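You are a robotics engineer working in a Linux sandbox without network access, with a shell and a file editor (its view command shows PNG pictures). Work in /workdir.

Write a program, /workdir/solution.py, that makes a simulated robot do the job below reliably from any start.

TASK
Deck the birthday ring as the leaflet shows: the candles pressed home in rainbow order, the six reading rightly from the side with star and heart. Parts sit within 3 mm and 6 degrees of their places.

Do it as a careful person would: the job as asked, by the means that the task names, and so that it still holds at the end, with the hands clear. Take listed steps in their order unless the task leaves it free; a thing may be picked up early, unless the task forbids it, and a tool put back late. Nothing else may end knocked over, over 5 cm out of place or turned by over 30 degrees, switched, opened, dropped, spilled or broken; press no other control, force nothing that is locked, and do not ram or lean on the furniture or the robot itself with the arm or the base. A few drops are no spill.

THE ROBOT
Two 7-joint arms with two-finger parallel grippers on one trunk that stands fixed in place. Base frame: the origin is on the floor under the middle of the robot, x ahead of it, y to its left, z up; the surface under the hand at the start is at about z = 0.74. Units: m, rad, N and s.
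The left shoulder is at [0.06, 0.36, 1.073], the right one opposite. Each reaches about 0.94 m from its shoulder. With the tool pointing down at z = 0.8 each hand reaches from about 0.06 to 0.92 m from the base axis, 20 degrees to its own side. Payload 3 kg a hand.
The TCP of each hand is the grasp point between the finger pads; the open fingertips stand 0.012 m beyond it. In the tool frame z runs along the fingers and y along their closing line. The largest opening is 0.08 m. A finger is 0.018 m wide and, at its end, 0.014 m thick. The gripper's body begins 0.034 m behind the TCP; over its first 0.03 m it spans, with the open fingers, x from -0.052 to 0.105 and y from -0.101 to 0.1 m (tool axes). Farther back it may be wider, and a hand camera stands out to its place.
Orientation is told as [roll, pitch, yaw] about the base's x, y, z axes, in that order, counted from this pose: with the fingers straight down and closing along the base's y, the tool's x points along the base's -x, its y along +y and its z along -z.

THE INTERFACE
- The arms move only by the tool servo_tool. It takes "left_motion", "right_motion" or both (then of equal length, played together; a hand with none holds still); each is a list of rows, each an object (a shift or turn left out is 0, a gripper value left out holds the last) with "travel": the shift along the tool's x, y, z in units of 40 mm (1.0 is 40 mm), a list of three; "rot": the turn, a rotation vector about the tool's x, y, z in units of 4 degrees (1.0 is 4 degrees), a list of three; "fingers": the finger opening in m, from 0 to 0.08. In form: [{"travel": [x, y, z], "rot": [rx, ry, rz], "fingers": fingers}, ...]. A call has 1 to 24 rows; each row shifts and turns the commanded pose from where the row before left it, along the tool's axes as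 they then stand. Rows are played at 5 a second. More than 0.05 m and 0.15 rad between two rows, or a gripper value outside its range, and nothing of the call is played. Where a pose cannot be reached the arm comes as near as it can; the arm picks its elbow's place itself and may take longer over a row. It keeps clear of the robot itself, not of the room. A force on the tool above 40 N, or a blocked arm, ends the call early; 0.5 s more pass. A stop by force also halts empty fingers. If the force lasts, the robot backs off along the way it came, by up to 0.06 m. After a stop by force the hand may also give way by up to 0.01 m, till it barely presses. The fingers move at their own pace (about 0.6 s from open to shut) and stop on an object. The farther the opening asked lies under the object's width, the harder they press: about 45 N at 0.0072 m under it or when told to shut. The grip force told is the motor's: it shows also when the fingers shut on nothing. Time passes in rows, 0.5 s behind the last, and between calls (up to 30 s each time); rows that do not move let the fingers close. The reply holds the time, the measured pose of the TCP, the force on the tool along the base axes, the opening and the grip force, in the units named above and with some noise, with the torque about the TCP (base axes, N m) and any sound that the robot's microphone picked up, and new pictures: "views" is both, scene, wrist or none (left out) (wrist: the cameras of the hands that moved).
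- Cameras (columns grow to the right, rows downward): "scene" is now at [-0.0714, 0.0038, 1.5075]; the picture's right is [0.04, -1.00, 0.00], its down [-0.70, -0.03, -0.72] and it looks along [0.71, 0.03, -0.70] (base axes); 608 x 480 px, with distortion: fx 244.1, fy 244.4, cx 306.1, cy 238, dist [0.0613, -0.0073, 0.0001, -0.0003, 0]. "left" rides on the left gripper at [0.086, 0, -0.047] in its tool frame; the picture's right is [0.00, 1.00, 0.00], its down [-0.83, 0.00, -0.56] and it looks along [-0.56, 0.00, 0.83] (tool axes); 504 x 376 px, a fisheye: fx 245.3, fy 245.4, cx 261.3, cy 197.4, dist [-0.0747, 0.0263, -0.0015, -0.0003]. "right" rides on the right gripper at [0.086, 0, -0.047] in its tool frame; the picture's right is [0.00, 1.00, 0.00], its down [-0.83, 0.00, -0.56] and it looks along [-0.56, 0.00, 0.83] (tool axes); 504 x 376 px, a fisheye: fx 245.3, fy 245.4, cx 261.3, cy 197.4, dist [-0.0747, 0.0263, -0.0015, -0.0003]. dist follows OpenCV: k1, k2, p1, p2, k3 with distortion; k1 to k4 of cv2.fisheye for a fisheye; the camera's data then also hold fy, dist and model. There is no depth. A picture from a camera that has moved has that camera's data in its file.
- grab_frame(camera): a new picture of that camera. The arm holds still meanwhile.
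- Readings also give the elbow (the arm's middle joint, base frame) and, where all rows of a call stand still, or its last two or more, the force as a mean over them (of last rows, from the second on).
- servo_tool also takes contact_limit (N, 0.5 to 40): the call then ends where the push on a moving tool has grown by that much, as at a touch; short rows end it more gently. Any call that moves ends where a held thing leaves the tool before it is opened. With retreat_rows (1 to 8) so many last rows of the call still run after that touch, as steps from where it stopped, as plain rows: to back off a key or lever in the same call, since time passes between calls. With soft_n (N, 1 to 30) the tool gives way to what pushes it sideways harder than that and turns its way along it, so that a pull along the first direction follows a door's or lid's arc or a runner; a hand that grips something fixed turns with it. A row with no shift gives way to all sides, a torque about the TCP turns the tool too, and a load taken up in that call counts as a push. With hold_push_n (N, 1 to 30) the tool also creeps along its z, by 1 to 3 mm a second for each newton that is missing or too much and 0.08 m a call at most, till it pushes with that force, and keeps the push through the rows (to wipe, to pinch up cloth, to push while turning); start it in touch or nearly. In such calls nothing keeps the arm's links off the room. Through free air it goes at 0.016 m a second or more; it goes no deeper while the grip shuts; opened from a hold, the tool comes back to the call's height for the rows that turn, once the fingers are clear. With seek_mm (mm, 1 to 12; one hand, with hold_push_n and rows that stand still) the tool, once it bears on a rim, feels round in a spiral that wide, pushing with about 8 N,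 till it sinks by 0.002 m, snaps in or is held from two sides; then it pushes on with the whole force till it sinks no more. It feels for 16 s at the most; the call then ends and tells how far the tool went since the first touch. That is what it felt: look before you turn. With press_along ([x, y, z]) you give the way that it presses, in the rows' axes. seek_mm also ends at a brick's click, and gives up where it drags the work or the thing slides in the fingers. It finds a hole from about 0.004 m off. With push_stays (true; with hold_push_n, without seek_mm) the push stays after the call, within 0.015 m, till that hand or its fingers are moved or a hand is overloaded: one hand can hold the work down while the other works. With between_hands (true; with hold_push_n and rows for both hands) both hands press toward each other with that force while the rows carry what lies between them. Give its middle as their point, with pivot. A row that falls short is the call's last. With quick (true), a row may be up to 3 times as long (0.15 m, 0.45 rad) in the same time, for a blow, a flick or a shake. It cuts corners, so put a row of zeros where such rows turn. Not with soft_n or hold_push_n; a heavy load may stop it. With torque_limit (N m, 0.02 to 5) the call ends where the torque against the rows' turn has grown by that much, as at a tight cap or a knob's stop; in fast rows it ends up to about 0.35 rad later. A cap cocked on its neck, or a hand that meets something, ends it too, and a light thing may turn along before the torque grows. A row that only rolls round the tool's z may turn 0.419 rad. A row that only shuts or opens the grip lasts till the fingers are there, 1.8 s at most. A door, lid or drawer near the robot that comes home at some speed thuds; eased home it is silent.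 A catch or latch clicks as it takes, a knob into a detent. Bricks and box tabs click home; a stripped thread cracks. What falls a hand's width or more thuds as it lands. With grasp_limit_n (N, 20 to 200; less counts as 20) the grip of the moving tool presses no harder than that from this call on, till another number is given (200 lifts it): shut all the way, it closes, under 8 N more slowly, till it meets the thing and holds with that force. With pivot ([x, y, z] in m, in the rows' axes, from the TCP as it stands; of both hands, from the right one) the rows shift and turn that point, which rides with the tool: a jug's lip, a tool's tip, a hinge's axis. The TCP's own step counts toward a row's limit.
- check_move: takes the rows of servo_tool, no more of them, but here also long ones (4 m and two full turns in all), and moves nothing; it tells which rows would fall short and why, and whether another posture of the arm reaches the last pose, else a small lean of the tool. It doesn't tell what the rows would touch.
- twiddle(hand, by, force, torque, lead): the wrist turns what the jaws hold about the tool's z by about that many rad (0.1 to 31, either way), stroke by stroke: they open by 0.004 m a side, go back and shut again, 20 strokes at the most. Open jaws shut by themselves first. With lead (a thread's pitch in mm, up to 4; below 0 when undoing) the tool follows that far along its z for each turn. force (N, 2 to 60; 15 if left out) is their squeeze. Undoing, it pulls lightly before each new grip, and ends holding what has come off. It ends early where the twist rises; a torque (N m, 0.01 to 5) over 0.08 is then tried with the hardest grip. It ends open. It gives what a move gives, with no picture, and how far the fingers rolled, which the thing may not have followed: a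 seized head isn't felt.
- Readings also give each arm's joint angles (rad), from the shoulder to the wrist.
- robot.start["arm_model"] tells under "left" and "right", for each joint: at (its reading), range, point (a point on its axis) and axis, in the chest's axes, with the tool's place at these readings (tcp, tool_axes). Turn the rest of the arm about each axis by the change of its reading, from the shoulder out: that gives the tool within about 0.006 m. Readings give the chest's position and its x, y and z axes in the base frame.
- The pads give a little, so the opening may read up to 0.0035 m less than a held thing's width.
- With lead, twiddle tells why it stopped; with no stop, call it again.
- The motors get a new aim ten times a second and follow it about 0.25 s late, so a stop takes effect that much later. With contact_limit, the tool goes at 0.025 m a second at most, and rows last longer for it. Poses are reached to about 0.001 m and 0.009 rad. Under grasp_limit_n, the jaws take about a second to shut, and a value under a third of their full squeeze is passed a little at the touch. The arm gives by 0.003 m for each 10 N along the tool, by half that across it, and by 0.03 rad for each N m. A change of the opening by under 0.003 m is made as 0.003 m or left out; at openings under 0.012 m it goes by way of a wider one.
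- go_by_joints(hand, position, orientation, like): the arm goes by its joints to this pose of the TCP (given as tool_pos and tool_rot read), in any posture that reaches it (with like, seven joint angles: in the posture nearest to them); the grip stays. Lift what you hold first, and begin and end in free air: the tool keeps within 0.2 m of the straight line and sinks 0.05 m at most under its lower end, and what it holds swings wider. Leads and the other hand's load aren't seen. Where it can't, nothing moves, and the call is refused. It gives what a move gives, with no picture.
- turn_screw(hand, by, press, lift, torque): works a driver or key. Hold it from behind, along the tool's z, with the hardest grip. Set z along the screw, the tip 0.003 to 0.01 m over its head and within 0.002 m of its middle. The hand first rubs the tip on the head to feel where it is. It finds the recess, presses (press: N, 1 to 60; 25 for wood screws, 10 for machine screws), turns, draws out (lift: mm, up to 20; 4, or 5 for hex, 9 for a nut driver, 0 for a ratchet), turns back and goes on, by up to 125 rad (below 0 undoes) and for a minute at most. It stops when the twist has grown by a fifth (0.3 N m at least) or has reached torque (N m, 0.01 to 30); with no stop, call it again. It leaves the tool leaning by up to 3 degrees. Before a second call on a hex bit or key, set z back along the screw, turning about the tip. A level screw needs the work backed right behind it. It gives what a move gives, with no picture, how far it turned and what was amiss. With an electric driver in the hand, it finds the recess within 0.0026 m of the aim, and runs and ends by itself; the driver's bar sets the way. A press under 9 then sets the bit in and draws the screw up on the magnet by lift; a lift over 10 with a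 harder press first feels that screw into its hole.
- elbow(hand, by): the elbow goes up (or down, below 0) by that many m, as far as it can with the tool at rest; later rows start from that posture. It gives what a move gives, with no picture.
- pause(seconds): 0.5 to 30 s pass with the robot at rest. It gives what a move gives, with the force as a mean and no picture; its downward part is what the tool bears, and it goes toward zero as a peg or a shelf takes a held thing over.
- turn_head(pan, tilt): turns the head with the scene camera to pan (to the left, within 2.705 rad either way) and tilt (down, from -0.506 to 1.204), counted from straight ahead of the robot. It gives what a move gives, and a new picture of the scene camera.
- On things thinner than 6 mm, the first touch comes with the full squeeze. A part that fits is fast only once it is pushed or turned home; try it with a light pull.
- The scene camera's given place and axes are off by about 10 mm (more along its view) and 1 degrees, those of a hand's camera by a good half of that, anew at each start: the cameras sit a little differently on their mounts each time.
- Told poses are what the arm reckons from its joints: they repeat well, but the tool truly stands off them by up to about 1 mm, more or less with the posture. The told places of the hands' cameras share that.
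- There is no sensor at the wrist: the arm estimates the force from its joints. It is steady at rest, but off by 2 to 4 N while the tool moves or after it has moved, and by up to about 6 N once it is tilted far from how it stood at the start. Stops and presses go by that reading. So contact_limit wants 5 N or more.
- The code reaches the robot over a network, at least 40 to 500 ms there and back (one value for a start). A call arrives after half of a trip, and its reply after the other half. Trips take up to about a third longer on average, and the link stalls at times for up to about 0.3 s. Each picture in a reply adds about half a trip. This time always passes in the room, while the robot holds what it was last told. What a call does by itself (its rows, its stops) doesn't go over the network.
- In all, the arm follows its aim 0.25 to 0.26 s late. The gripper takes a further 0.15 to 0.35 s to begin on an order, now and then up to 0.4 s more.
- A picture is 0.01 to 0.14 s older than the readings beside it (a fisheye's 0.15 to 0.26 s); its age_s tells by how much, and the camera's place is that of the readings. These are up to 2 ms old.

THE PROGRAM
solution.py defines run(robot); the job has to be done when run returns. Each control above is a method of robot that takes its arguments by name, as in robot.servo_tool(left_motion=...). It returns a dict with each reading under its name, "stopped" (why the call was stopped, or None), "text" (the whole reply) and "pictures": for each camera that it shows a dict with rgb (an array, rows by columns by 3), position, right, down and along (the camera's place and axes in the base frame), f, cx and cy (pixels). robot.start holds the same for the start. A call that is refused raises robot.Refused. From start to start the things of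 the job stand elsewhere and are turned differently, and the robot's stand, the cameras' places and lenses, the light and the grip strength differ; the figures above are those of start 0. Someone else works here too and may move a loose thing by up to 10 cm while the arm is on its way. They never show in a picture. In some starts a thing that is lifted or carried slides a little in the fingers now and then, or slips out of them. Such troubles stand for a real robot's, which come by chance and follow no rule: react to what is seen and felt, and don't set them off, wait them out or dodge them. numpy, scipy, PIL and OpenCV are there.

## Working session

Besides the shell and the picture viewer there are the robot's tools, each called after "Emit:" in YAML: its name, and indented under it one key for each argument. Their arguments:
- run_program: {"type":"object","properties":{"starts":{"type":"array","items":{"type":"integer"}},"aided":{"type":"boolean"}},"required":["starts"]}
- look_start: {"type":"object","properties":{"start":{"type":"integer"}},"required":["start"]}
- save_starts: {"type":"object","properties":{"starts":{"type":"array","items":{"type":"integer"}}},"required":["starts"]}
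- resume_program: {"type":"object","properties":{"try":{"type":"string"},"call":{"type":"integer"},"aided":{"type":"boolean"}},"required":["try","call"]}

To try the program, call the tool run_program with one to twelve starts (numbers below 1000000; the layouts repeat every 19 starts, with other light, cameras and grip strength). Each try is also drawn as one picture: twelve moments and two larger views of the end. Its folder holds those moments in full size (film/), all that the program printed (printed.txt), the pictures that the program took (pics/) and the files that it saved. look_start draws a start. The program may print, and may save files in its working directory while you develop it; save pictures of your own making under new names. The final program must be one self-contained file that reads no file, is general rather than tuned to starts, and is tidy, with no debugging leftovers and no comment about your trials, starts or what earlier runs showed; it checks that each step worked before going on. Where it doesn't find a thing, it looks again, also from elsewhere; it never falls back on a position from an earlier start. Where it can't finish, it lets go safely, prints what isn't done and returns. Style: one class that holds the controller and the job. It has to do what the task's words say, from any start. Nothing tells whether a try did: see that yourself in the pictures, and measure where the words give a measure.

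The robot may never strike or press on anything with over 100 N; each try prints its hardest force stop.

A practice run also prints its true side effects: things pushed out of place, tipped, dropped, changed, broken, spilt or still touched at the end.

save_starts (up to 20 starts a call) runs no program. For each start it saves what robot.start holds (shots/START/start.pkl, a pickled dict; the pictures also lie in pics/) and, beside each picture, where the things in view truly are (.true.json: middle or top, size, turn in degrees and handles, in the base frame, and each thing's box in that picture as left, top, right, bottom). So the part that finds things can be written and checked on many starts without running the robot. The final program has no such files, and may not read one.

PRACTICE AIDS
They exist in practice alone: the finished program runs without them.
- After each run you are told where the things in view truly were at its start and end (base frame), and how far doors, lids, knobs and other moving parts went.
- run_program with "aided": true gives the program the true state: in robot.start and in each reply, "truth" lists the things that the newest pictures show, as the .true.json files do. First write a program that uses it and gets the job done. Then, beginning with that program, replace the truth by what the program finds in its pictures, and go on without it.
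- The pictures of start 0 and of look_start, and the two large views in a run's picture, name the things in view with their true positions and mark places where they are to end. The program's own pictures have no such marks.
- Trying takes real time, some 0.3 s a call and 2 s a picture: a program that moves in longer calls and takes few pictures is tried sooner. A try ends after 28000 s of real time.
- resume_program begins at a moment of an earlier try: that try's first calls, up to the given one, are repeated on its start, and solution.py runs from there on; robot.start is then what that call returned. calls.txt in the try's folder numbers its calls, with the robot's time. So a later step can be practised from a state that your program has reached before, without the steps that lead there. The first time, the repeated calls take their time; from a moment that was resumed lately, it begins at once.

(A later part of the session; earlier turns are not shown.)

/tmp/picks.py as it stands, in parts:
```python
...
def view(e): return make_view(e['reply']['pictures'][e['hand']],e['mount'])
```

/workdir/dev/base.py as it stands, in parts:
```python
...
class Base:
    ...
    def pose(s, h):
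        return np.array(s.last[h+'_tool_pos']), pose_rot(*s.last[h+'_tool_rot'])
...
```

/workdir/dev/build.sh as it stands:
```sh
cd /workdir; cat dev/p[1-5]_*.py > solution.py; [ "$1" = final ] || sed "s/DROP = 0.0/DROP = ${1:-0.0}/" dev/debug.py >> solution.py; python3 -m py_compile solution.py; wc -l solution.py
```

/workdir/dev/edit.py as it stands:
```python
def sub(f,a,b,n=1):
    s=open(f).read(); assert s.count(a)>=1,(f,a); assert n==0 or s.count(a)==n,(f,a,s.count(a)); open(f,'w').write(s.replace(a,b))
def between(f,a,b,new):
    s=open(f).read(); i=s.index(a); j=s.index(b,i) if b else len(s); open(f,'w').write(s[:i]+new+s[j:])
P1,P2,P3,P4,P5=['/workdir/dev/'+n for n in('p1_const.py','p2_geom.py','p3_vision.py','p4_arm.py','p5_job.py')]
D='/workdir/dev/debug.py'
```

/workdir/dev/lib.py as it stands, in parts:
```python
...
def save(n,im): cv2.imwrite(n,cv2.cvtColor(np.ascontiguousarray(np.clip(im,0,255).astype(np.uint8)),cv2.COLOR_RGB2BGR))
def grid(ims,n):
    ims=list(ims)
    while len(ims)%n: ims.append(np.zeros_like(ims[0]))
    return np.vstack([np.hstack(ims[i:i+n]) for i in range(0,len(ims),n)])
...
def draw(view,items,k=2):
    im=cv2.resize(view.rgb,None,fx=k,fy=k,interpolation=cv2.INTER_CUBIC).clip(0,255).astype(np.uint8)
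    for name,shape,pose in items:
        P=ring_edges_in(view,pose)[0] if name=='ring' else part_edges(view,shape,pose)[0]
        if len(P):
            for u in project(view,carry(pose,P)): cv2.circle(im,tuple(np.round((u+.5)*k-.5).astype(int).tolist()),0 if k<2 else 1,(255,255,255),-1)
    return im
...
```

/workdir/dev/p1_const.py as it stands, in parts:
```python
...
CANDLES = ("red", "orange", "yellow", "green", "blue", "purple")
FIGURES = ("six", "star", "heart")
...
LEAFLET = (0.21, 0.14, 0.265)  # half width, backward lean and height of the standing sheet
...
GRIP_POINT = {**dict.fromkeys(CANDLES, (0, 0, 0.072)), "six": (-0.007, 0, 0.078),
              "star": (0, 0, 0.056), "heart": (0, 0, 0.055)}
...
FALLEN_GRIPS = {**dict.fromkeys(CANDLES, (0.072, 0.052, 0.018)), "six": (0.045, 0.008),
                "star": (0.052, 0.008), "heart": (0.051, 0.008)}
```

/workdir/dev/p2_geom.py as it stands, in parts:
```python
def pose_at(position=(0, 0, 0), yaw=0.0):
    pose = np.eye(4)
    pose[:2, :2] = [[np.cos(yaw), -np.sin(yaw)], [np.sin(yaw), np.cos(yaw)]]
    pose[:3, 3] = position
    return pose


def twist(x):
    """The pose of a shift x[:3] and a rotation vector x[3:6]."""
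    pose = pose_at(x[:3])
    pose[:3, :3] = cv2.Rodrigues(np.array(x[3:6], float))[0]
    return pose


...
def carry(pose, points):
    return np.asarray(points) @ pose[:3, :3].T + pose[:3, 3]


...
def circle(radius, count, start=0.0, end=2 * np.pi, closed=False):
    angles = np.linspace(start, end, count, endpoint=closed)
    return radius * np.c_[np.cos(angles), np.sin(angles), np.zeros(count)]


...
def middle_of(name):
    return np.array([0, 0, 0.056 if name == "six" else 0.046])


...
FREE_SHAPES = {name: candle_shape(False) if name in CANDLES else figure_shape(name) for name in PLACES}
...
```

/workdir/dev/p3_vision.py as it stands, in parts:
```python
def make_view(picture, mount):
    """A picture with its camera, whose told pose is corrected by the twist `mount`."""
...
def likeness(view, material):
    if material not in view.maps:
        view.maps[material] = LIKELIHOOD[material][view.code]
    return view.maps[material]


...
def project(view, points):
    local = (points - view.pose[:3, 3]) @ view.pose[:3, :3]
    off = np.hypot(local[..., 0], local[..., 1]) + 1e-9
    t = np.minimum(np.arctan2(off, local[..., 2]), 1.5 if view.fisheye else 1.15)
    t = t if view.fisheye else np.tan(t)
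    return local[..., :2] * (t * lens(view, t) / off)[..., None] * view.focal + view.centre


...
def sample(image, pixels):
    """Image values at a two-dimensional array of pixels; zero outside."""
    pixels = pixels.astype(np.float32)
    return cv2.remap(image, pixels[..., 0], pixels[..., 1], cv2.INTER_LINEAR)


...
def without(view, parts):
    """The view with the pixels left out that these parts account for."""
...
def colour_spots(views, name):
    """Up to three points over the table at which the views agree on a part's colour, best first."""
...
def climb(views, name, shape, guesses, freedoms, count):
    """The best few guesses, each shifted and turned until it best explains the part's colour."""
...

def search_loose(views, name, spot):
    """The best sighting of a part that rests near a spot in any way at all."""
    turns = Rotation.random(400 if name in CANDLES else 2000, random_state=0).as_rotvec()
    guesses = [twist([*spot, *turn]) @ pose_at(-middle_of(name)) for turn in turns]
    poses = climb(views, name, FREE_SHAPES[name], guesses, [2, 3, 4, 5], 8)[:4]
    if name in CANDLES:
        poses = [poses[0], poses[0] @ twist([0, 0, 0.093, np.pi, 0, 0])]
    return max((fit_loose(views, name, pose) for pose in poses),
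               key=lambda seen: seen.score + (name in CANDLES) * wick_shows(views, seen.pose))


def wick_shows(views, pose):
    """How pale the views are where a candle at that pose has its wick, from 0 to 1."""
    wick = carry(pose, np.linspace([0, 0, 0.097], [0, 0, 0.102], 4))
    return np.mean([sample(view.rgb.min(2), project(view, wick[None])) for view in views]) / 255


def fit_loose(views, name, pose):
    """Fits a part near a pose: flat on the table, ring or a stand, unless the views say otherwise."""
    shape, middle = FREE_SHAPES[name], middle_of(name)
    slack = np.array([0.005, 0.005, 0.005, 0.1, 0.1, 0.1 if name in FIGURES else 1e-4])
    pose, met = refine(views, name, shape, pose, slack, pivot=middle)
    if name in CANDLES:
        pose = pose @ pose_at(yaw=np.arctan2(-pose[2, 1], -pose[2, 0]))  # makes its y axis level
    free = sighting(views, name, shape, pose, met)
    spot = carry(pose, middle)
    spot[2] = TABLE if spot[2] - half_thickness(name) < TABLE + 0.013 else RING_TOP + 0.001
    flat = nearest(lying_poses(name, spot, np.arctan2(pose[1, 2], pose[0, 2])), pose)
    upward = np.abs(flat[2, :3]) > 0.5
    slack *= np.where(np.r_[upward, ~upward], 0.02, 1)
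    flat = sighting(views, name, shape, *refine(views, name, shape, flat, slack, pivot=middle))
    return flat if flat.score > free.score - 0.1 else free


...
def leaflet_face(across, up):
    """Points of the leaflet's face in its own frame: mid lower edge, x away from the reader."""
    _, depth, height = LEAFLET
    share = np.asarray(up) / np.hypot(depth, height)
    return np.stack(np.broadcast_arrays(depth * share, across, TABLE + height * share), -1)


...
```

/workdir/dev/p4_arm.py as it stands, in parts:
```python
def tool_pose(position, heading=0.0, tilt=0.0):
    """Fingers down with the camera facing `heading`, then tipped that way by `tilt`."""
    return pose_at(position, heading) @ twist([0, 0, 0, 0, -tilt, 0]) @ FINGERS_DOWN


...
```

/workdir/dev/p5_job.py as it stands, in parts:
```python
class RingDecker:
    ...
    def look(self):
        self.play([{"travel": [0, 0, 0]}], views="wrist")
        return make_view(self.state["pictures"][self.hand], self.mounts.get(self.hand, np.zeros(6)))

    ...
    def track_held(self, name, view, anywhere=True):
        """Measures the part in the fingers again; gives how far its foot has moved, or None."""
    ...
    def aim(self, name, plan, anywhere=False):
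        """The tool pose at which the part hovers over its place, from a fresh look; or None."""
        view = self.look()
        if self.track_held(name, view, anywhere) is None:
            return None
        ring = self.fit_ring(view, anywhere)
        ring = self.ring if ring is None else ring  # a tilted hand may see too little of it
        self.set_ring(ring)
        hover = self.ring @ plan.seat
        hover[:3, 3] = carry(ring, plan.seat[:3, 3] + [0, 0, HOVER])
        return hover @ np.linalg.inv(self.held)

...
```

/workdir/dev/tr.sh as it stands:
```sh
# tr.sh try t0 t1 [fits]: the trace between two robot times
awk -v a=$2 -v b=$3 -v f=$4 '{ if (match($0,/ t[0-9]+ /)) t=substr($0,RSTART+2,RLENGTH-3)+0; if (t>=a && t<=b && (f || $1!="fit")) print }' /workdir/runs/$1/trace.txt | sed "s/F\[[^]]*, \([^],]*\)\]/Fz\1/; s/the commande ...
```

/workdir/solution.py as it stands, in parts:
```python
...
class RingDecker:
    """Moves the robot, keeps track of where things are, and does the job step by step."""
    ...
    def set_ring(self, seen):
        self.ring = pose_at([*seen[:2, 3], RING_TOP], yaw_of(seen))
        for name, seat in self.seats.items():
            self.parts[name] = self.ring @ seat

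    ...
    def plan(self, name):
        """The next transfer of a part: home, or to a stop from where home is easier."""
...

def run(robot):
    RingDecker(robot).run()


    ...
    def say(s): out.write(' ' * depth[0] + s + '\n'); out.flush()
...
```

```bash
cd /workdir && cp -r dev/p[1-5]_*.py /tmp/ && mkdir -p dev/bak4 && cp dev/p[1-5]_*.py dev/bak4/ && python3 - <<'E'
exec(open('/workdir/dev/edit.py').read())
between(P3,"def search_loose","def fit_loose",'''def search_loose(views, name, spot):
    """The best sighting of a part that rests near a spot in any way at all."""
    turns = Rotation.random(400 if name in CANDLES else 2000, random_state=0).as_rotvec()
    guesses = [twist([*spot, *turn]) @ pose_at(-middle_of(name)) for turn in turns]
    poses = climb(views, name, FREE_SHAPES[name], guesses, [2, 3, 4, 5], 8)[:4]
    if name in CANDLES or name == "star":  # these look much the same with another end as their foot
        ends, hub = (5, pose_at([0, 0, 0.044])) if name == "star" else (2, pose_at([0, 0, 0.0465]))
        poses = [poses[0] @ hub @ twist([0, 0, 0, 0, 2 * np.pi * i / ends, 0]) @ np.linalg.inv(hub)
                 for i in range(ends)]
    return max((fit_loose(views, name, pose) for pose in poses),
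               key=lambda seen: seen.score + end_shows(views, name, seen.pose))


def end_shows(views, name, pose):
    """How well the views show a candle's pale wick, or a figure's wooden tab, at that pose."""
    heights = (0.097, 0.102) if name in CANDLES else (0.004, 0.012)
    points = carry(pose, np.outer(np.linspace(*heights, 4), [0, 0, 1]))
    return np.mean([sample(view.rgb.min(2) / 255 if name in CANDLES else 0.3 * likeness(view, "wood"),
                           project(view, points[None])) for view in views])


''')
sub(P5,'''        view = self.look()
        if self.track_held(name, view, anywhere) is None:
            return None
''','''        view = self.look()
        self.track_held(name, view, anywhere)
        if not self.holding:
            return None
''')
E
grep -n "pic1[0-9][0-9]" runs/022_start13/trace.txt | awk '$0 ~ /t13[789]/' | cut -c1-120
cat > /tmp/star.py <<'E'
exec(open('/workdir/dev/lib.py').read())
cases=[('022_start17','star',(134,135,136)),('022_start17','star',(140,141,142)),('022_start17','star',(157,158,159))]
import re
for r in ('022_start13','022_start14','022_start17','022_start12','022_start15','022_start16'):
    T=open(f'runs/{r}/trace.txt').read().split('\n'); pics=[]
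    for l in T:
        m=re.search(r'pic(\d+)',l)
        if m: pics.append(int(m.group(1)))
        s=l.split()
        if len(s)>3 and s[0]=='note' and s[2]=='loose' and s[1] in FIGURES: cases.append((r,s[1],tuple(pics[-3:])))
ims=[]; last=None
for r,name,ns in sorted(set(cases)):
    if r!=last: L=pickle.load(open(f'runs/{r}/log.pkl','rb')); last=r
    es=[L[n] for n in ns]
    others={k:p for k,p in es[0]['parts'].items() if (k in CANDLES)!=(name in CANDLES)}
    V=[without(make_view(e['reply']['pictures'][e['hand']],e['mount']),others) for e in es]
    sp=colour_spots(V,name)
    if not sp: print(r,name,'no spot'); continue
    s=search_loose(V,name,sp[0]); p=s.pose
    print(r[4:],ns,name,'loose %.2f'%s.score,np.round(carry(p,middle_of(name))*1000),'axis',p[:3,2],'end %.2f'%end_shows(V,name,p))
    v=V[0]; u=project(v,carry(p,middle_of(name))); im=draw(v,[(name,FREE_SHAPES[name],p)],2)
    q=project(v,carry(p,[0,0,0.006])); cv2.circle(im,tuple((2*q).astype(int).tolist()),3,(255,0,0),-1)
    x,y=np.clip((2*u).astype(int)-110,0,[1008-220,752-220]); ims.append(im[y:y+220,x:x+220])
save('v/a.png',grid(ims,6))
E
python3 /tmp/star.py
```

```text
1624: ~1 l <296.9 95.6 960.2 y176.1 l0.4> F[-0.8, -0.5, -2.2] w0.0794 t1372 pic165  
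1626: ~1 l <333.9 132.1 959.8 y95.9 l0.4> F[1.3, -2.4, -0.8] w0.0794 t1377 pic166  
1633: ~1 l <359.8 59.8 960.2 y67.4 l11.6> F[-2.8, 1.2, -0.6] w0.0794 t1381 pic167  
1639: ~1 l <281.3 147.2 960.7 y131.3 l17.2> F[-0.5, -2.1, 0.1] w0.0794 t1391 pic168  
1641: ~1 l <372.9 73.1 960.3 y-154.8 l11.4> F[0.6, -0.4, 0.4] w0.0794 t1396 pic169  
start13 (161, 162, 163) star loose 1.46 [731. 309. 771.] axis [ 0.96  0.29 -0.  ] end 0.30
start13 (167, 168, 169) star loose 1.39 [371.  61. 744.] axis [ 0.71 -0.7  -0.  ] end 0.30
start13 (177, 178, 179) star loose 1.38 [814.  79. 744.] axis [-0.37  0.93  0.  ] end 0.29
start13 (184, 185, 186) star loose 1.37 [814.  79. 744.] axis [-0.36  0.93 -0.  ] end 0.29
start13 (191, 192, 193) star loose 1.38 [814.  79. 744.] axis [-0.36  0.93 -0.  ] end 0.29
start13 (198, 199, 200) star loose 1.49 [813.  79. 748.] axis [-0.37  0.93  0.05] end 0.29
start14 (75, 76, 77) star loose 1.48 [920. 308. 744.] axis [0.21 0.98 0.  ] end 0.29
start14 (89, 90, 91) star loose 1.43 [920. 308. 744.] axis [0.21 0.98 0.  ] end 0.29
start14 (96, 97, 98) star loose 1.46 [920. 308. 744.] axis [ 0.22  0.98 -0.  ] end 0.29
start14 (103, 104, 105) star loose 1.50 [920. 308. 744.] axis [0.22 0.98 0.  ] end 0.29
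start15 (123, 124, 125) heart loose 1.62 [554. 446. 765.] axis [ 0.9  -0.27  0.33] end 0.27
start16 (109, 110, 111) heart loose 1.74 [629. 414. 812.] axis [0.01 0.01 1.  ] end 0.12
start17 (120, 121, 122) heart loose 1.31 [782. 223. 759.] axis [ 0.16 -0.1  -0.98] end 0.29
start17 (224, 225, 226) heart loose 1.23 [782. 223. 757.] axis [ 0.23 -0.14 -0.96] end 0.13
start17 (236, 237, 238) heart loose 1.27 [782. 223. 758.] axis [ 0.18 -0.11 -0.98] end 0.28
start17 (248, 249, 250) heart loose 1.18 [783. 223. 755.] axis [ 0.43 -0.28  0.86] end 0.10
start17 (17, 18, 19) six loose 1.44 [766. 194. 758.] axis [ 0.82 -0.47 -0.31] end 0.29
start17 (23, 24, 25) six loose 1.56 [339.  58. 744.] axis [ 0.72 -0.69  0.  ] end 0.30
start17 (128, 129, 130) star loose 1.50 [620. 110. 744.] axis [-0.83 -0.55 -0.  ] end 0.29
start17 (134, 135, 136) star loose 1.35 [334.  56. 744.] axis [ 0.68 -0.73 -0.  ] end 0.30
start17 (140, 141, 142) star loose 1.48 [341. -20. 744.] axis [ 0.71 -0.71 -0.  ] end 0.30
start17 (157, 158, 159) star loose 1.38 [343. -24. 744.] axis [ 0.7  -0.72 -0.  ] end 0.30
start17 (170, 171, 172) star loose 1.46 [340. -22. 744.] axis [ 0.71 -0.7  -0.  ] end 0.30
start17 (187, 188, 189) star loose 1.39 [342. -25. 744.] axis [ 0.7  -0.71 -0.  ] end 0.30
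start17 (200, 201, 202) star loose 1.37 [341. -28. 744.] axis [ 0.71 -0.71 -0.  ] end 0.30
start17 (217, 218, 219) star loose 1.38 [341. -29. 744.] axis [ 0.72 -0.7  -0.  ] end 0.30
start17 (229, 230, 231) star loose 1.36 [341. -29. 744.] axis [ 0.72 -0.7  -0.  ] end 0.30
start17 (241, 242, 243) star loose 1.35 [341. -29. 744.] axis [ 0.72 -0.7  -0.  ] end 0.30
start17 (253, 254, 255) star loose 1.33 [341. -29. 744.] axis [ 0.72 -0.69 -0.  ] end 0.30
```

View /workdir/v/a.png

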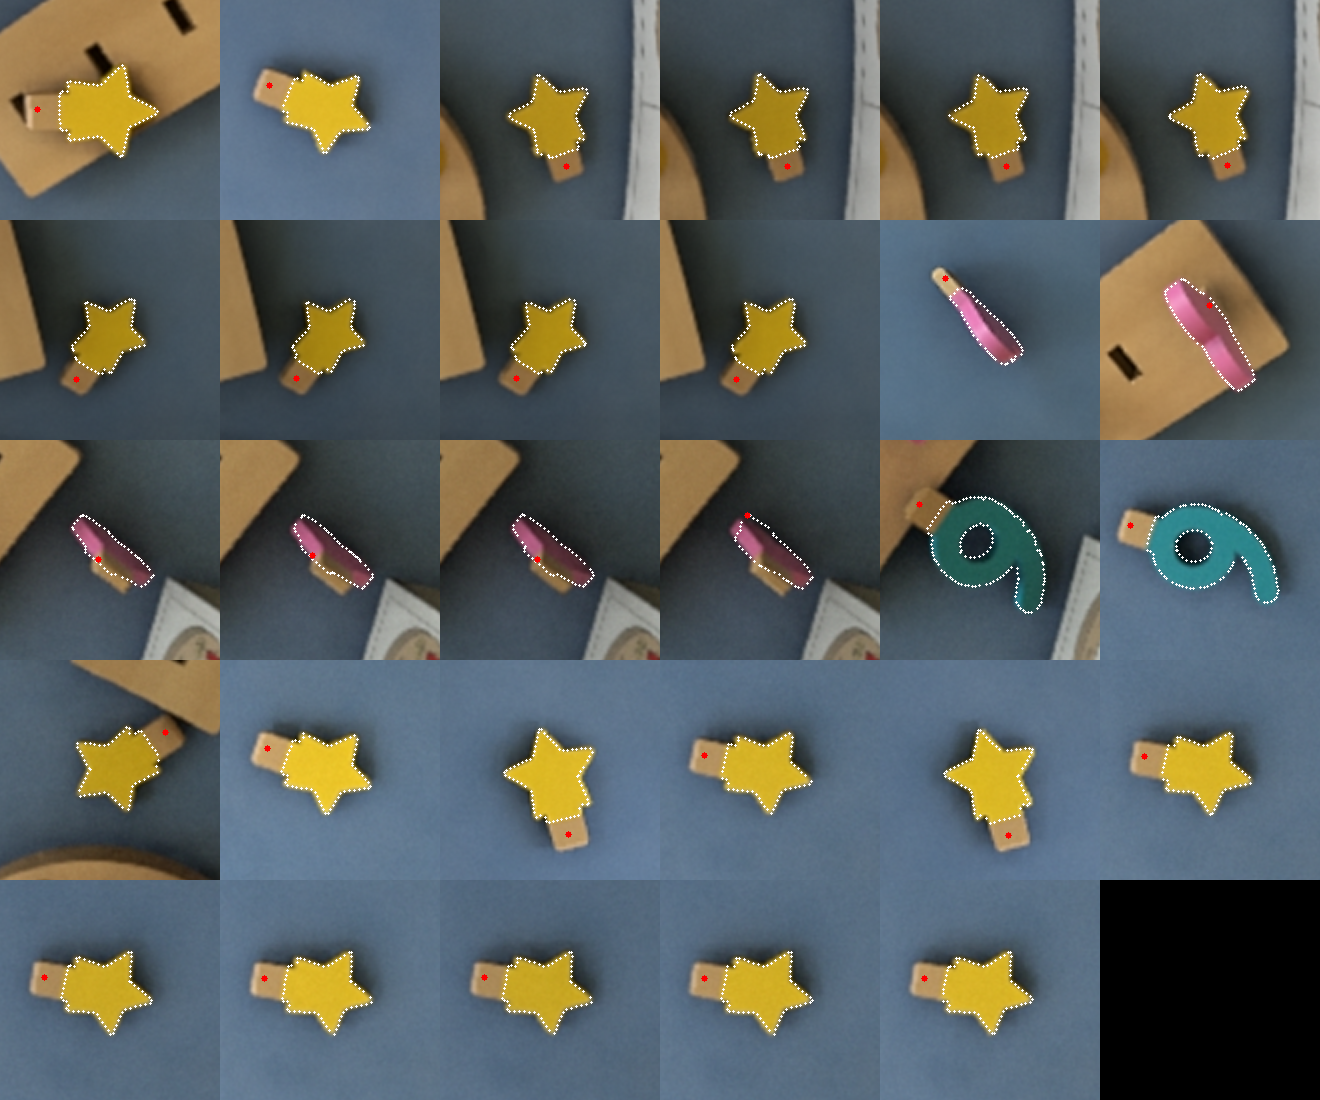

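```bash
cd /workdir && python3 - <<'E'
exec(open('/workdir/dev/edit.py').read())
between(P4,"    flat = name in FIGURES and abs","        tool[:3, 3] = carry(pose, point)",'''    holds = [((0, 0, z), np.pi / 2 * (name in FIGURES)) for z in FALLEN_GRIPS[name]]
    holds += [(GRIP_POINT[name], 0)] * (name in FIGURES)  # by its faces, should it stand on edge
    groups = []
    for (point, across), heading, tilt, skew in product(
            holds, (0, np.pi), np.radians(np.arange(-180, 180, 5)), (0, -0.6, 0.6)):
        tool = pose_at(yaw=skew) @ pose @ tool_pose(point, heading + across, tilt)
''')
E
cat dev/falltest.py; timeout 550 python3 dev/falltest.py 38 0 | tail -12
```

```text
"""Plans for random fallen parts beside the stands, at the stage of the job when they are due."""
exec(open('/workdir/dev/lib.py').read())
import collections
W=pickle.load(open('dev/worlds.pkl','rb')); rng=np.random.default_rng(int(sys.argv[2])); res=collections.Counter(); order=sum(STEPS,()); T=time.time()
for k in range(int(sys.argv[1])):
    i=k%19; ring,l,parts=W[i]; name=order[rng.integers(9)] if rng.random()<.6 else FIGURES[rng.integers(3)]
    d=RingDecker(SimpleNamespace(start={})); d.ring,d.leaflet,d.parts,d.origins=ring,l,dict(parts),dict(parts)
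    d.stands=[stand_balls([parts[n] for n in g],s) for g,s in STANDS.items()]
    d.bare_spots=[np.array([min(.5,x-.19),y,TABLE]) for x,y in ((parts['red'][0,3],-.26),(ring[0,3]-.07,.05),(parts['six'][0,3],.25))]
    for n in order[:order.index(name)]: d.seats[n]=place_of(n)
    d.set_ring(ring); sc=d.scene(name,0)
    while True:
        a=rng.uniform(0,6.28); r=rng.uniform(.05,.2); p=lying_poses(name,np.array([*(parts[name][:2,3]+r*np.array([np.cos(a),np.sin(a)])),TABLE]),rng.uniform(0,6.28))[rng.integers(2)*(name in FIGURES)]
        B=np.vstack([part_balls(name,p)[:,:3],p[:3,3]])
        if (np.linalg.norm(B[:,None,:2]-sc.balls[sc.balls[:,2]<.78][:,:2],axis=2)-sc.balls[sc.balls[:,2]<.78][:,3]).min()>.006: break
    d.parts[name]=p; o=f'{i} {name} {np.round(carry(p,middle_of(name))[:2],2)} r{r:.2f}'; t=time.time()
    for _ in range(4):
        q=d.plan(name)
        if q.cost==np.inf:
            d2=dict(d.parts)
            can=len(picks_of(name,d.parts[name],sc,np.inf))>0
            o+=' NONE'+(' (pickable)' if can else ''); break
        o+=' >%s:%s(%.1f)'%(q.hand[0],q.place or ('rest' if fallen(q.goal) else 'hole'),q.cost); d.parts[name]=q.goal; o+='s'*int(skew_of(q.grip)>.1)
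        if q.place==name: break
    ok='NONE' not in o; res[('fig' if name in FIGURES else 'can',ok)]+=1
    if not ok or '-v' in sys.argv: print(o,'%.0fs'%(time.time()-t),flush=True)
print(res,time.time()-T)
0 star [0.91 0.29] r0.14 NONE 1s
8 heart [0.94 0.48] r0.11 NONE 1s
14 star [0.94 0.43] r0.20 NONE 0s
8 six [0.96 0.52] r0.15 NONE 0s
12 star [0.68 0.03] r0.12 NONE 2s
Counter({('fig', True): 22, ('can', True): 11, ('fig', False): 5}) 493.34813022613525
```

```bash
cd /workdir && python3 - <<'E'
exec(open('/workdir/dev/edit.py').read())
sub(D,"    def run(robot):\n",'''    MOVED = False
    if MOVED:
        plain_transfer = RingDecker.transfer; count = [0]; plain_press = RingDecker.press_held
        def transfer(self, name, plan):
            count[0] += 1; rng = np.random.default_rng(int(abs(self.tool[:3, 3] @ [1e6, 3e6, 7e6])))
            def jolt(c):
                a = rng.uniform(0, 6.28); r = rng.uniform(0.02, 0.1)
                return pose_at(c + [r * np.cos(a), r * np.sin(a), 0], rng.normal(0, 0.2)) @ pose_at(-c)
            if count[0] in (2, 7):
                m = jolt(self.ring[:3, 3]); self.set_ring(m @ self.ring); say('JOLT ring'); plan.goal = m @ plan.goal if plan.place else plan.goal
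            if count[0] in (1, 4, 10):
                kind = CANDLES if name in CANDLES else FIGURES; m = jolt(self.origins[name][:3, 3]); say('JOLT stand')
                for n in kind:
                    self.origins[n] = m @ self.origins[n]
                    if n not in self.seats and n in self.parts: self.parts[n] = m @ self.parts[n]
                i = int(kind is FIGURES); self.stands[i] = np.c_[carry(m, self.stands[i][:, :3]), self.stands[i][:, 3]]
            return plain_transfer(self, name, plan)
        def press(self, name):
            if name not in ('yellow', 'purple') or self.tries[name] > 2: plain_press(self, name)
        RingDecker.transfer, RingDecker.press_held = transfer, press
    def run(robot):
''')
E
sh dev/build.sh && sed -i 's/MOVED = False/MOVED = True/' solution.py
```

```text
1549 solution.py
```

Emit:
run_program:
  starts: [2,4,7]
  aided: true

```text
start 2: the program ran to its end; ended at 521 s after 281 calls; force stops 0; side effects: none; picture: runs/023_start2/film.png
truly, at the start (base frame, m): birthday ring middle [0.56, 0.1, 0.753], turned -98.0 degrees; number six middle [0.641, 0.389, 0.801], turned -26.0 degrees; wooden star middle [0.62, 0.344, 0.785], turned -26.0 degrees; wooden heart middle [0.663, 0.434, 0.783], turned -26.0 degrees; birthday candle middle [0.609, -0.171, 0.797], turned -72.0 degrees; birthday candle middle [0.567, -0.237, 0.797], turned -72.0 degrees; birthday candle middle [0.536, -0.142, 0.797], turned -72.0 degrees; birthday candle middle [0.624, -0.219, 0.797], turned -72.0 degrees; birthday candle middle [0.552, -0.19, 0.797], turned -72.0 degrees; birthday candle middle [0.593, -0.124, 0.797], turned -72.0 degrees; candle block middle [0.58, -0.18, 0.754], turned -72.0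 degrees; figure holder middle [0.641, 0.389, 0.753], turned -116.0 degrees; leaflet middle [0.891, 0.125, 0.873], turned -85.0 degrees
truly, at the end (base frame, m): birthday ring middle [0.56, 0.1, 0.753], turned -98.0 degrees; number six middle [0.659, 0.087, 0.801], turned -98.0 degrees; wooden star middle [0.471, 0.147, 0.785], turned -98.0 degrees; wooden heart middle [0.462, 0.079, 0.783], turned -98.0 degrees; birthday candle middle [0.522, 0.193, 0.798], turned -50.0 degrees; birthday candle middle [0.59, 0.195, 0.798], turned -95.0 degrees; birthday candle middle [0.644, 0.154, 0.798], turned -125.0 degrees; birthday candle middle [0.627, 0.026, 0.798], turned -35.0 degrees; birthday candle middle [0.564, 0.0, 0.798], turned -80.0 degrees; birthday candle middle [0.499, 0.021, 0.798], turned -35.0 degrees; figure holder middle [0.641, 0.389, 0.753], turned -116.0 degrees
! transfer six t64
! transfer yellow t184
! transfer heart t414
The ring is decked.
cpu 30 s

start 4: the program ran to its end; ended at 802 s after 414 calls; force stops 0; side effects: none; picture: runs/023_start4/film.png
truly, at the start (base frame, m): birthday ring middle [0.739, -0.052, 0.753], turned -169.0 degrees; number six middle [0.8, 0.221, 0.801], turned -17.0 degrees; wooden star middle [0.786, 0.173, 0.785], turned -17.0 degrees; wooden heart middle [0.815, 0.269, 0.783], turned -17.0 degrees; birthday candle middle [0.777, -0.357, 0.797], turned -110.0 degrees; birthday candle middle [0.703, -0.383, 0.797], turned -110.0 degrees; birthday candle middle [0.737, -0.289, 0.797], turned -110.0 degrees; birthday candle middle [0.759, -0.404, 0.797], turned -110.0 degrees; birthday candle middle [0.72, -0.336, 0.797], turned -110.0 degrees; birthday candle middle [0.794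, -0.31, 0.797], turned -110.0 degrees; figure holder middle [0.8, 0.221, 0.753], turned -107.0 degrees; candle block middle [0.748, -0.346, 0.754], turned -110.0 degrees
truly, at the end (base frame, m): birthday ring middle [0.738, -0.052, 0.753], turned -169.0 degrees; number six middle [0.758, -0.15, 0.801], turned -168.0 degrees; wooden star middle [0.753, 0.047, 0.785], turned 11.0 degrees; wooden heart middle [0.686, 0.034, 0.783], turned 11.0 degrees; birthday candle middle [0.813, 0.014, 0.798], turned -99.0 degrees; birthday candle middle [0.838, -0.049, 0.798], turned -105.0 degrees; birthday candle middle [0.816, -0.114, 0.798], turned -84.0 degrees; birthday candle middle [0.69, -0.139, 0.798], turned -86.0 degrees; birthday candle middle [0.645, -0.088, 0.798], turned -99.0 degrees; birthday candle middle [0.643, -0.02, 0.798], turned -90.0 degrees; card game middle [0.49, 0.8, 0.749], turned 4.0 degrees
! transfer six t69
! transfer six t174
! transfer six t218
! transfer six t275
! transfer green t302
! transfer orange t417
! transfer orange t433
! transfer purple t604
! transfer heart t687
The ring is decked.
cpu 41 s

start 7: the program ran to its end; ended at 618 s after 285 calls; force stops 0; side effects: none; picture: runs/023_start7/film.png
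truly, at the start (base frame, m): birthday ring middle [0.706, -0.043, 0.753], turned -74.0 degrees; number six middle [0.822, 0.25, 0.801], turned 10.0 degrees; wooden star middle [0.83, 0.201, 0.785], turned 10.0 degrees; wooden heart middle [0.813, 0.3, 0.783], turned 10.0 degrees; birthday candle middle [0.844, -0.333, 0.797], turned -78.0 degrees; birthday candle middle [0.796, -0.395, 0.797], turned -78.0 degrees; birthday candle middle [0.775, -0.297, 0.797], turned -78.0 degrees; birthday candle middle [0.855, -0.382, 0.797], turned -78.0 degrees; birthday candle middle [0.786, -0.346, 0.797], turned -78.0 degrees; birthday candle middle [0.834, -0.285, 0.797], turned -78.0 degrees; figure holder middle [0.822, 0.25, 0.753], turned -80.0 degrees
truly, at the end (base frame, m): birthday ring middle [0.706, -0.043, 0.753], turned -74.0 degrees; number six middle [0.802, -0.015, 0.801], turned -74.0 degrees; wooden star middle [0.606, -0.035, 0.785], turned -74.0 degrees; wooden heart middle [0.625, -0.101, 0.783], turned 106.0 degrees; birthday candle middle [0.634, 0.027, 0.798], turned -63.0 degrees; birthday candle middle [0.696, 0.057, 0.798], turned -79.0 degrees; birthday candle middle [0.762, 0.04, 0.798], turned 44.0 degrees; birthday candle middle [0.797, -0.083, 0.798], turned -91.0 degrees; birthday candle middle [0.75, -0.133, 0.798], turned 29.0 degrees; birthday candle middle [0.681, -0.14, 0.798], turned -15.0 degrees; card game middle [0.49, 0.85, 0.749], turned 4.0 degrees
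! transfer six t80
! transfer yellow t213
! transfer heart t490
The ring is decked.
cpu 30 s
```

```bash
cd /workdir && python3 dev/summ.py '023*'; W=170 sh dev/tr.sh 023_start4 55 440 | grep -v '^ *~' | grep -v '^plan' | head -150
```

```text
023_start2 six:l0! six:l1 gre:r1* yel:l0! yel:l1 TOP* blu:r1* ora:l1* pur:l1 TOP* red:l1* hea:l0! hea:l1 sta:l1
023_start4 six:l0>heart! six:l1>heart six:r1(slid22)B! six:r1(slid12)B! ?six six:r1! gre:r0DROPB! gre:r1* yel:r1 TOP* ora:r1(slid24)B! ora:r0! ora:r1* blu:r1* red:r1* pur:r1(slid14)B! pur:r1 TOP* hea:l0! hea:l1 sta:l1
023_start7 six:l0! six:l1 gre:r1* yel:r0! yel:r1 TOP* blu:r1* ora:r1* pur:r1 TOP* red:r1* hea:l0! hea:l1 sta:l1
 mount errors [0.1572,0.1866,0.1785,0.1099]
 mount [-2.675, -4.654, -4.792, -0.702, -1.803, 6.736] ring <738.6 -50.6 766.0 y-168.4 l0.0> leaflet <917.0 -130.0 0.0 y-3.0 l0.0>
 note six 1.12 <799.3 221.5 750.5 y-17.1 l0.1> axis 
 note star 1.32 <785.6 173.5 750.5 y163.2 l0.1> axis 
 note heart 1.56 <814.7 269.3 750.3 y162.9 l0.1> axis 
find -> True
JOLT stand
TRANSFER six plan(left heart 3.7 <-7.0 0.0 78.0 y180.0 l5.0>)
 PICK six plan(left heart 3.7 <-7.0 0.0 78.0 y180.0 l5.0>)
 note six 0.86 <799.3 221.1 750.5 y-17.8 l0.2> axis 
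 pick six -> False
transfer six -> False
FIND [six] [[0.799, 0.221, 0.751],[0.823, 0.236, 0.877]]
 note star 1.30 <785.6 173.7 750.5 y162.6 l0.1> axis 
 note heart 1.47 <814.7 269.3 750.5 y162.7 l0.0> axis 
 note six 1.18 <799.6 221.7 750.9 y-17.3 l0.1> axis 
find -> True
JOLT ring
TRANSFER six plan(left heart 4.6 <-7.0 0.0 78.0 y180.0 l20.0>)
 PICK six plan(left heart 4.6 <-7.0 0.0 78.0 y180.0 l20.0>)
 note six 1.57 <797.8 220.9 750.8 y-18.1 l0.4> axis 
 held <19.7 0.4 75.4 y-180.0 l20.0> moved 0.0001435
 pick six -> True
 APPROACH six plan(left heart 4.6 <-7.0 0.0 78.0 y180.0 l20.0>)
 held <19.7 -0.0 75.4 y-180.0 l20.0> moved 0.0003872
 aim six -> <679.4 32.7 847.8 y-168.4 l20.0>
 held <19.7 0.2 75.4 y-180.0 l20.0> moved 0.0002119
 aim six -> <679.3 32.6 847.6 y-168.4 l20.0>
 approach six -> True
 LOWER 
 held <19.7 0.2 75.4 y-180.0 l20.0> moved 2.389e-06
 aim six -> <679.0 32.7 848.2 y-168.5 l20.0>
 lower -> True
 upright six True
 shows_seated six -> True
transfer six -> True
TRANSFER six plan(right six 0.5 <-7.0 0.0 78.0 y-0.0 l5.0>)
 PICK six plan(right six 0.5 <-7.0 0.0 78.0 y-0.0 l5.0>)
 note six 1.23 <685.6 33.0 750.1 y11.3 l0.2> axis 
 held <-1.5 -0.5 100.4 y0.0 l4.8> moved 0.022
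 SET_DOWN six <685.6 33.2 750.1 y11.2 l0.4> 0.032
 LOWER 
 lower -> True
 upright six True
 set_down six -> None
 pick six -> False
transfer six -> False
FIND [six] [[0.686, 0.033, 0.75],[0.678, 0.032, 0.878]]
 note star 1.56 <786.1 173.8 750.3 y160.2 l0.0> axis 
 note six 1.30 <685.9 33.2 750.9 y10.8 l0.1> axis 
find -> True
JOLT stand
TRANSFER six plan(right six 0.5 <-7.0 0.0 78.0 y-0.0 l5.0>)
 PICK six plan(right six 0.5 <-7.0 0.0 78.0 y-0.0 l5.0>)
 note six 1.21 <686.3 33.5 750.9 y10.4 l0.2> axis 
 held <-0.2 -0.1 90.9 y0.0 l4.8> moved 0.012
 SET_DOWN six <686.3 33.6 750.9 y10.4 l0.2> 0.032
 LOWER 
 lower -> True
 upright six True
 set_down six -> None
 pick six -> False
transfer six -> False
FIND [six] [[0.686, 0.034, 0.751],[0.678, 0.032, 0.876]]
 note star 1.50 <786.3 174.0 750.3 y159.7 l0.0> axis 
 note six 1.35 <686.6 33.5 750.8 y10.0 l0.1> axis 
find -> True
TRANSFER six plan(right six 0.5 <-7.0 0.0 78.0 y-0.0 l5.0>)
 PICK six plan(right six 0.5 <-7.0 0.0 78.0 y-0.0 l5.0>)
 note six 1.21 <686.3 33.8 750.8 y9.1 l0.2> axis 
 held <-0.1 -0.3 78.4 y0.0 l5.0> moved 5.569e-05
 pick six -> True
 APPROACH six plan(right six 0.5 <-7.0 0.0 78.0 y-0.0 l5.0>)
 held <-0.1 0.2 78.4 y0.0 l5.0> moved 0.0005442
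 aim six -> <765.3 -148.6 849.2 y-168.4 l5.0>
 approach six -> True
 LOWER 
 held <-0.1 0.3 78.4 y0.0 l5.0> moved 4.981e-05
 aim six -> <765.5 -148.3 849.3 y-168.5 l5.0>
 lower -> True
 PRESS_HELD six
 press_held six -> None
 upright six True
 shows_seated six -> False
transfer six -> False
FIND [six] [[0.759, -0.149, 0.75],[0.766, -0.148, 0.877]]
 note yellow 1.44 <738.0 -289.5 750.1 y0.0 l0.1> axis 
 note blue 1.29 <720.9 -336.4 750.0 y0.0 l0.1> axis 
 note purple 1.42 <794.3 -309.7 750.1 y-0.0 l0.1> axis 
 note six 1.34 <758.8 -149.4 750.4 y-168.2 l0.1> axis 
find -> True
TRANSFER green plan(right green 0.1 <0.0 0.0 72.0 y-165.0 l0.0>)
 PICK green plan(right green 0.1 <0.0 0.0 72.0 y-165.0 l0.0>)
 note green 1.57 <759.8 -403.7 749.8 y-0.0 l0.1> axis 
 held <0.1 0.2 71.6 y-165.0 l0.1> moved None
 SET_DOWN green <760.3 -403.5 750.2 y0.0 l0.2> 0.032
 set_down green -> None
 pick green -> False
transfer green -> False
FIND [green] [[0.76, -0.403, 0.75],[0.76, -0.404, 0.892]]
 note red 1.61 <776.8 -356.7 749.9 y-0.0 l0.1> axis 
 note orange 1.41 <703.3 -383.2 749.8 y-0.0 l0.1> axis 
 note yellow 1.24 <737.6 -288.9 750.2 y-0.0 l0.1> axis 
 note blue 1.34 <720.2 -336.2 749.9 y0.0 l0.0> axis 
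 note purple 1.45 <794.1 -309.6 749.9 y-0.0 l0.1> axis 
 note green 1.57 <760.1 -403.7 749.6 y0.0 l0.1> axis 
find -> True
JOLT ring
TRANSFER green plan(right green 0.1 <0.0 0.0 72.0 y-165.0 l0.0>)
 PICK green plan(right green 0.1 <0.0 0.0 72.0 y-165.0 l0.0>)
 note green 1.55 <759.9 -403.7 749.8 y0.0 l0.2> axis 
 held <-0.3 0.1 71.3 y-165.0 l0.1> moved 0.000165
 pick green -> True
 APPROACH green plan(right green 0.1 <0.0 0.0 72.0 y-165.0 l0.0>)
 held <-0.4 0.2 71.3 y-165.0 l0.2> moved 0.0001351
 aim green -> <691.2 -139.6 842.6 y-153.5 l0.2>
 held <-0.7 0.5 71.3 y-165.0 l0.3> moved 0.0003824
 aim green -> <691.1 -139.7 842.5 y-153.5 l0.3>
 approach green -> True
 LOWER 
 held <-0.2 0.3 71.3 y-165.0 l0.2> moved 0.0005193
 aim green -> <691.2 -139.6 842.4 y-153.4 l0.2>
 lower -> True
 PRESS_HELD green
 press_held green -> None
 shows_seated green -> True
transfer green -> True
TRANSFER yellow plan(right yellow 0.7 <0.0 0.0 72.0 y-150.0 l10.0>)
 PICK yellow plan(right yellow 0.7 <0.0 0.0 72.0 y-150.0 l10.0>)
 note yellow 1.52 <738.3 -289.2 750.3 y-0.0 l0.1> axis 
 held <13.5 0.3 69.8 y-149.6 l10.4> moved 0.0003966
 pick yellow -> True
 APPROACH yellow plan(right yellow 0.7 <0.0 0.0 72.0 y-150.0 l10.0>)
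 held <13.5 0.7 69.9 y-149.6 l10.3> moved 0.0003986
 aim yellow -> <817.6 -113.4 842.2 y-123.4 l10.3>
 approach yellow -> True
 LOWER 
 held <13.5 0.1 69.8 y-149.6 l10.3> moved 0.0006374
 aim yellow -> <817.2 -113.6 842.3 y-123.5 l10.3>
 lower -> True
 shows_seated yellow -> True
transfer yellow -> True
PRESS_FROM_ABOVE yellow
 plan yellow -> plan(right yellow 0.8 <0.0 0.0 72.0 y150.0 l10.0>)
press_from_above yellow -> None
TRANSFER orange plan(right orange 1.7 <0.0 0.0 72.0 y-165.0 l20.0>)
 PICK orange plan(right orange 1.7 <0.0 0.0 72.0 y-165.0 l20.0>)
 note orange 1.49 <704.6 -383.0 749.7 y0.0 l0.1> axis 
 held <30.7 -0.6 90.6 y-164.1 l19.5> moved 0.02391
 SET_DOWN orange <705.5 -383.3 750.6 y0.1 l0.0> 0.032
```

```bash
cd /workdir && ls shots | head -30; ls runs | wc -l; cat > /tmp/leaf.py <<'E'
exec(open('/workdir/dev/lib.py').read())
import re,os
best={}
for d in sorted(glob.glob('runs/*_start*')):
    s=int(d.split('start')[-1])%19
    if os.path.exists(d+'/log.pkl') and int(d[5:8])>=8: best[s]=d
ims=[]
for s,d in sorted(best.items()):
    L=pickle.load(open(d+'/log.pkl','rb'))
    es=[e for e in L if e.get('mount') is not None and e.get('leaflet') is not None][:60]
    slant=np.hypot(*LEAFLET[1:]); a,u=np.meshgrid(np.linspace(-0.065,-0.21,250),np.linspace(0.15,0.0,250))
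    top=None
    for e in es:
        v=make_view(e['reply']['pictures'][e['hand']],e['mount']); P=project(v,carry(e['leaflet'],leaflet_face(a,u)))
        ok=sample(v.valid,P).mean(); ar=cv2.contourArea(np.float32([P[0,0],P[0,-1],P[-1,-1],P[-1,0]]))
        sc=ok**8*ar*(P[...,1].max()<250)
        if top is None or sc>top[0]: top=(sc,sample(v.rgb,P))
    if top is None: continue
    im=np.ascontiguousarray(top[1]); cv2.putText(im,str(s),(5,20),0,0.7,(255,0,0),2); ims.append(im)
print(len(ims)); save('v/a.png',grid(ims,5))
E
timeout 570 python3 /tmp/leaf.py
```

```text
0
1
10
11
12
13
14
15
16
17
18
2
3
4
5
6
7
8
9
67
19
```

View /workdir/v/a.png

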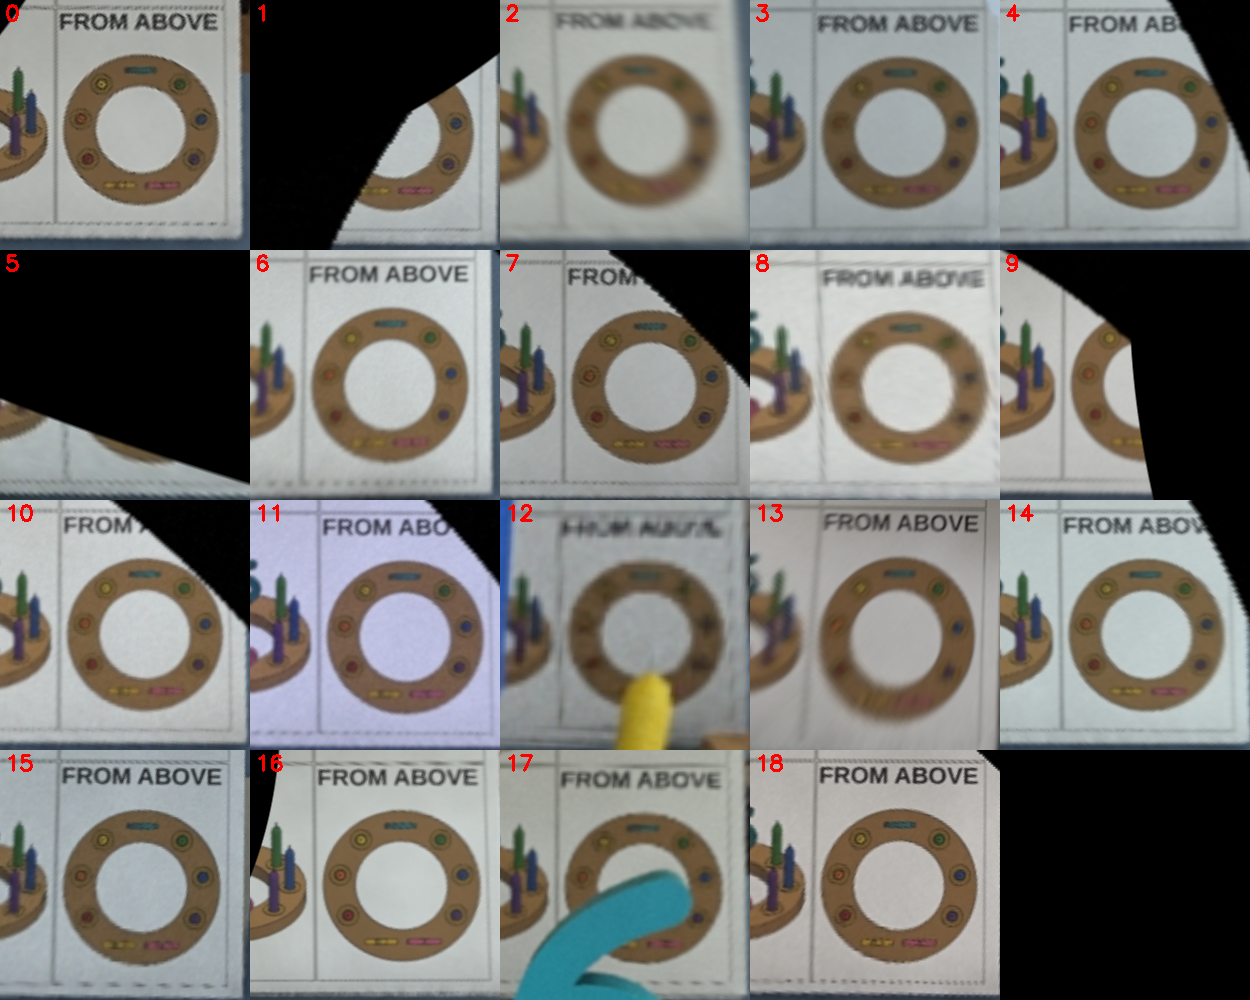

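```bash
cd /workdir && for r in 023_start4 022_start13 022_start14 022_start15; do echo $r; grep -B6 "shows_seated \(six\|heart\|orange\) -> False" runs/$r/trace.txt | grep "pic\|fit [sho]\|shows" | cut -c1-150; done
```

```text
023_start4
   fit six <757.9 -149.8 751.5 y-168.2 l0.0> met 0.84
 ~1 r <766.3 -148.1 876.7 y-168.1 l5.1> F[-0.8, 0.6, -1.6] w0.0320 t275 pic44  
   fit six <758.1 -150.4 753.3 y-169.3 l0.4> met 0.71
 shows_seated six -> False
022_start13
 ~1 l <750.5 -1.4 877.1 y83.6 l10.1> F[-0.2, -0.1, -0.2] w0.0318 t129 pic20  
   fit six <749.7 -10.3 747.5 y-96.0 l4.3> met 0.81
 shows_seated six -> False
022_start14
 ~1 l <609.6 10.6 960.0 y-170.2 l0.3> F[1.3, -0.1, 0.7] w0.0801 t566 pic85  
 ~1 l <635.7 56.0 960.3 y110.1 l0.1> F[0.7, -0.7, -0.3] w0.0801 t571 pic86  
   fit six <612.4 -76.1 747.0 y158.1 l1.1> met 0.41
 shows_seated six -> False
 ~1 l <609.4 10.5 958.7 y-170.0 l0.2> F[0.9, 0.0, 0.6] w0.0801 t604 pic92  
 ~1 l <635.5 55.8 960.1 y109.9 l0.3> F[0.8, -0.1, 0.9] w0.0801 t609 pic93  
   fit six <612.6 -75.7 747.2 y158.8 l1.2> met 0.38
 shows_seated six -> False
022_start15
   fit six <670.1 -97.5 750.9 y-159.8 l1.6> met 0.65
 ~1 l <680.5 -89.9 876.2 y18.2 l0.2> F[0.0, 0.7, -1.8] w0.0320 t109 pic18  
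   fit six <674.2 -93.6 745.7 y-160.8 l4.6> met 0.51
 shows_seated six -> False
 ~1 l <744.1 26.9 912.6 y78.9 l45.2> F[1.2, 0.3, -0.3] w0.0318 t614 pic77  
 shows_seated orange -> False
 ~1 l <593.6 85.2 892.5 y18.1 l34.9> F[-1.0, 0.2, -2.2] w0.0320 t1051 pic132  
 shows_seated heart -> False
```

```bash
cd /workdir && ls runs/023_start4 runs | head -40; sh dev/build.sh && grep -n "DROP = \|MOVED = " solution.py; awk 'length>105{print FILENAME": "FNR": "length}' dev/p[1-5]_*.py
```

```text
runs:
002_start2
003_start2
004_start2
005_start2
006_start10
006_start11
006_start12
006_start15
006_start17
006_start18
006_start21
006_start22
006_start3
006_start5
006_start6
006_start9
007_start5
008_start0
008_start1
008_start2
008_start3
008_start4
008_start5
008_start6
008_start7
008_start8
008_start9
009_start0
009_start7
010_start2
011_start2
012_start11
012_start5
013_start0
013_start1
013_start14
013_start4
013_start7
013_start8
1549 solution.py
1508:    DROP = 0.0
1524:    MOVED = False
dev/p2_geom.py: 94: 106
```

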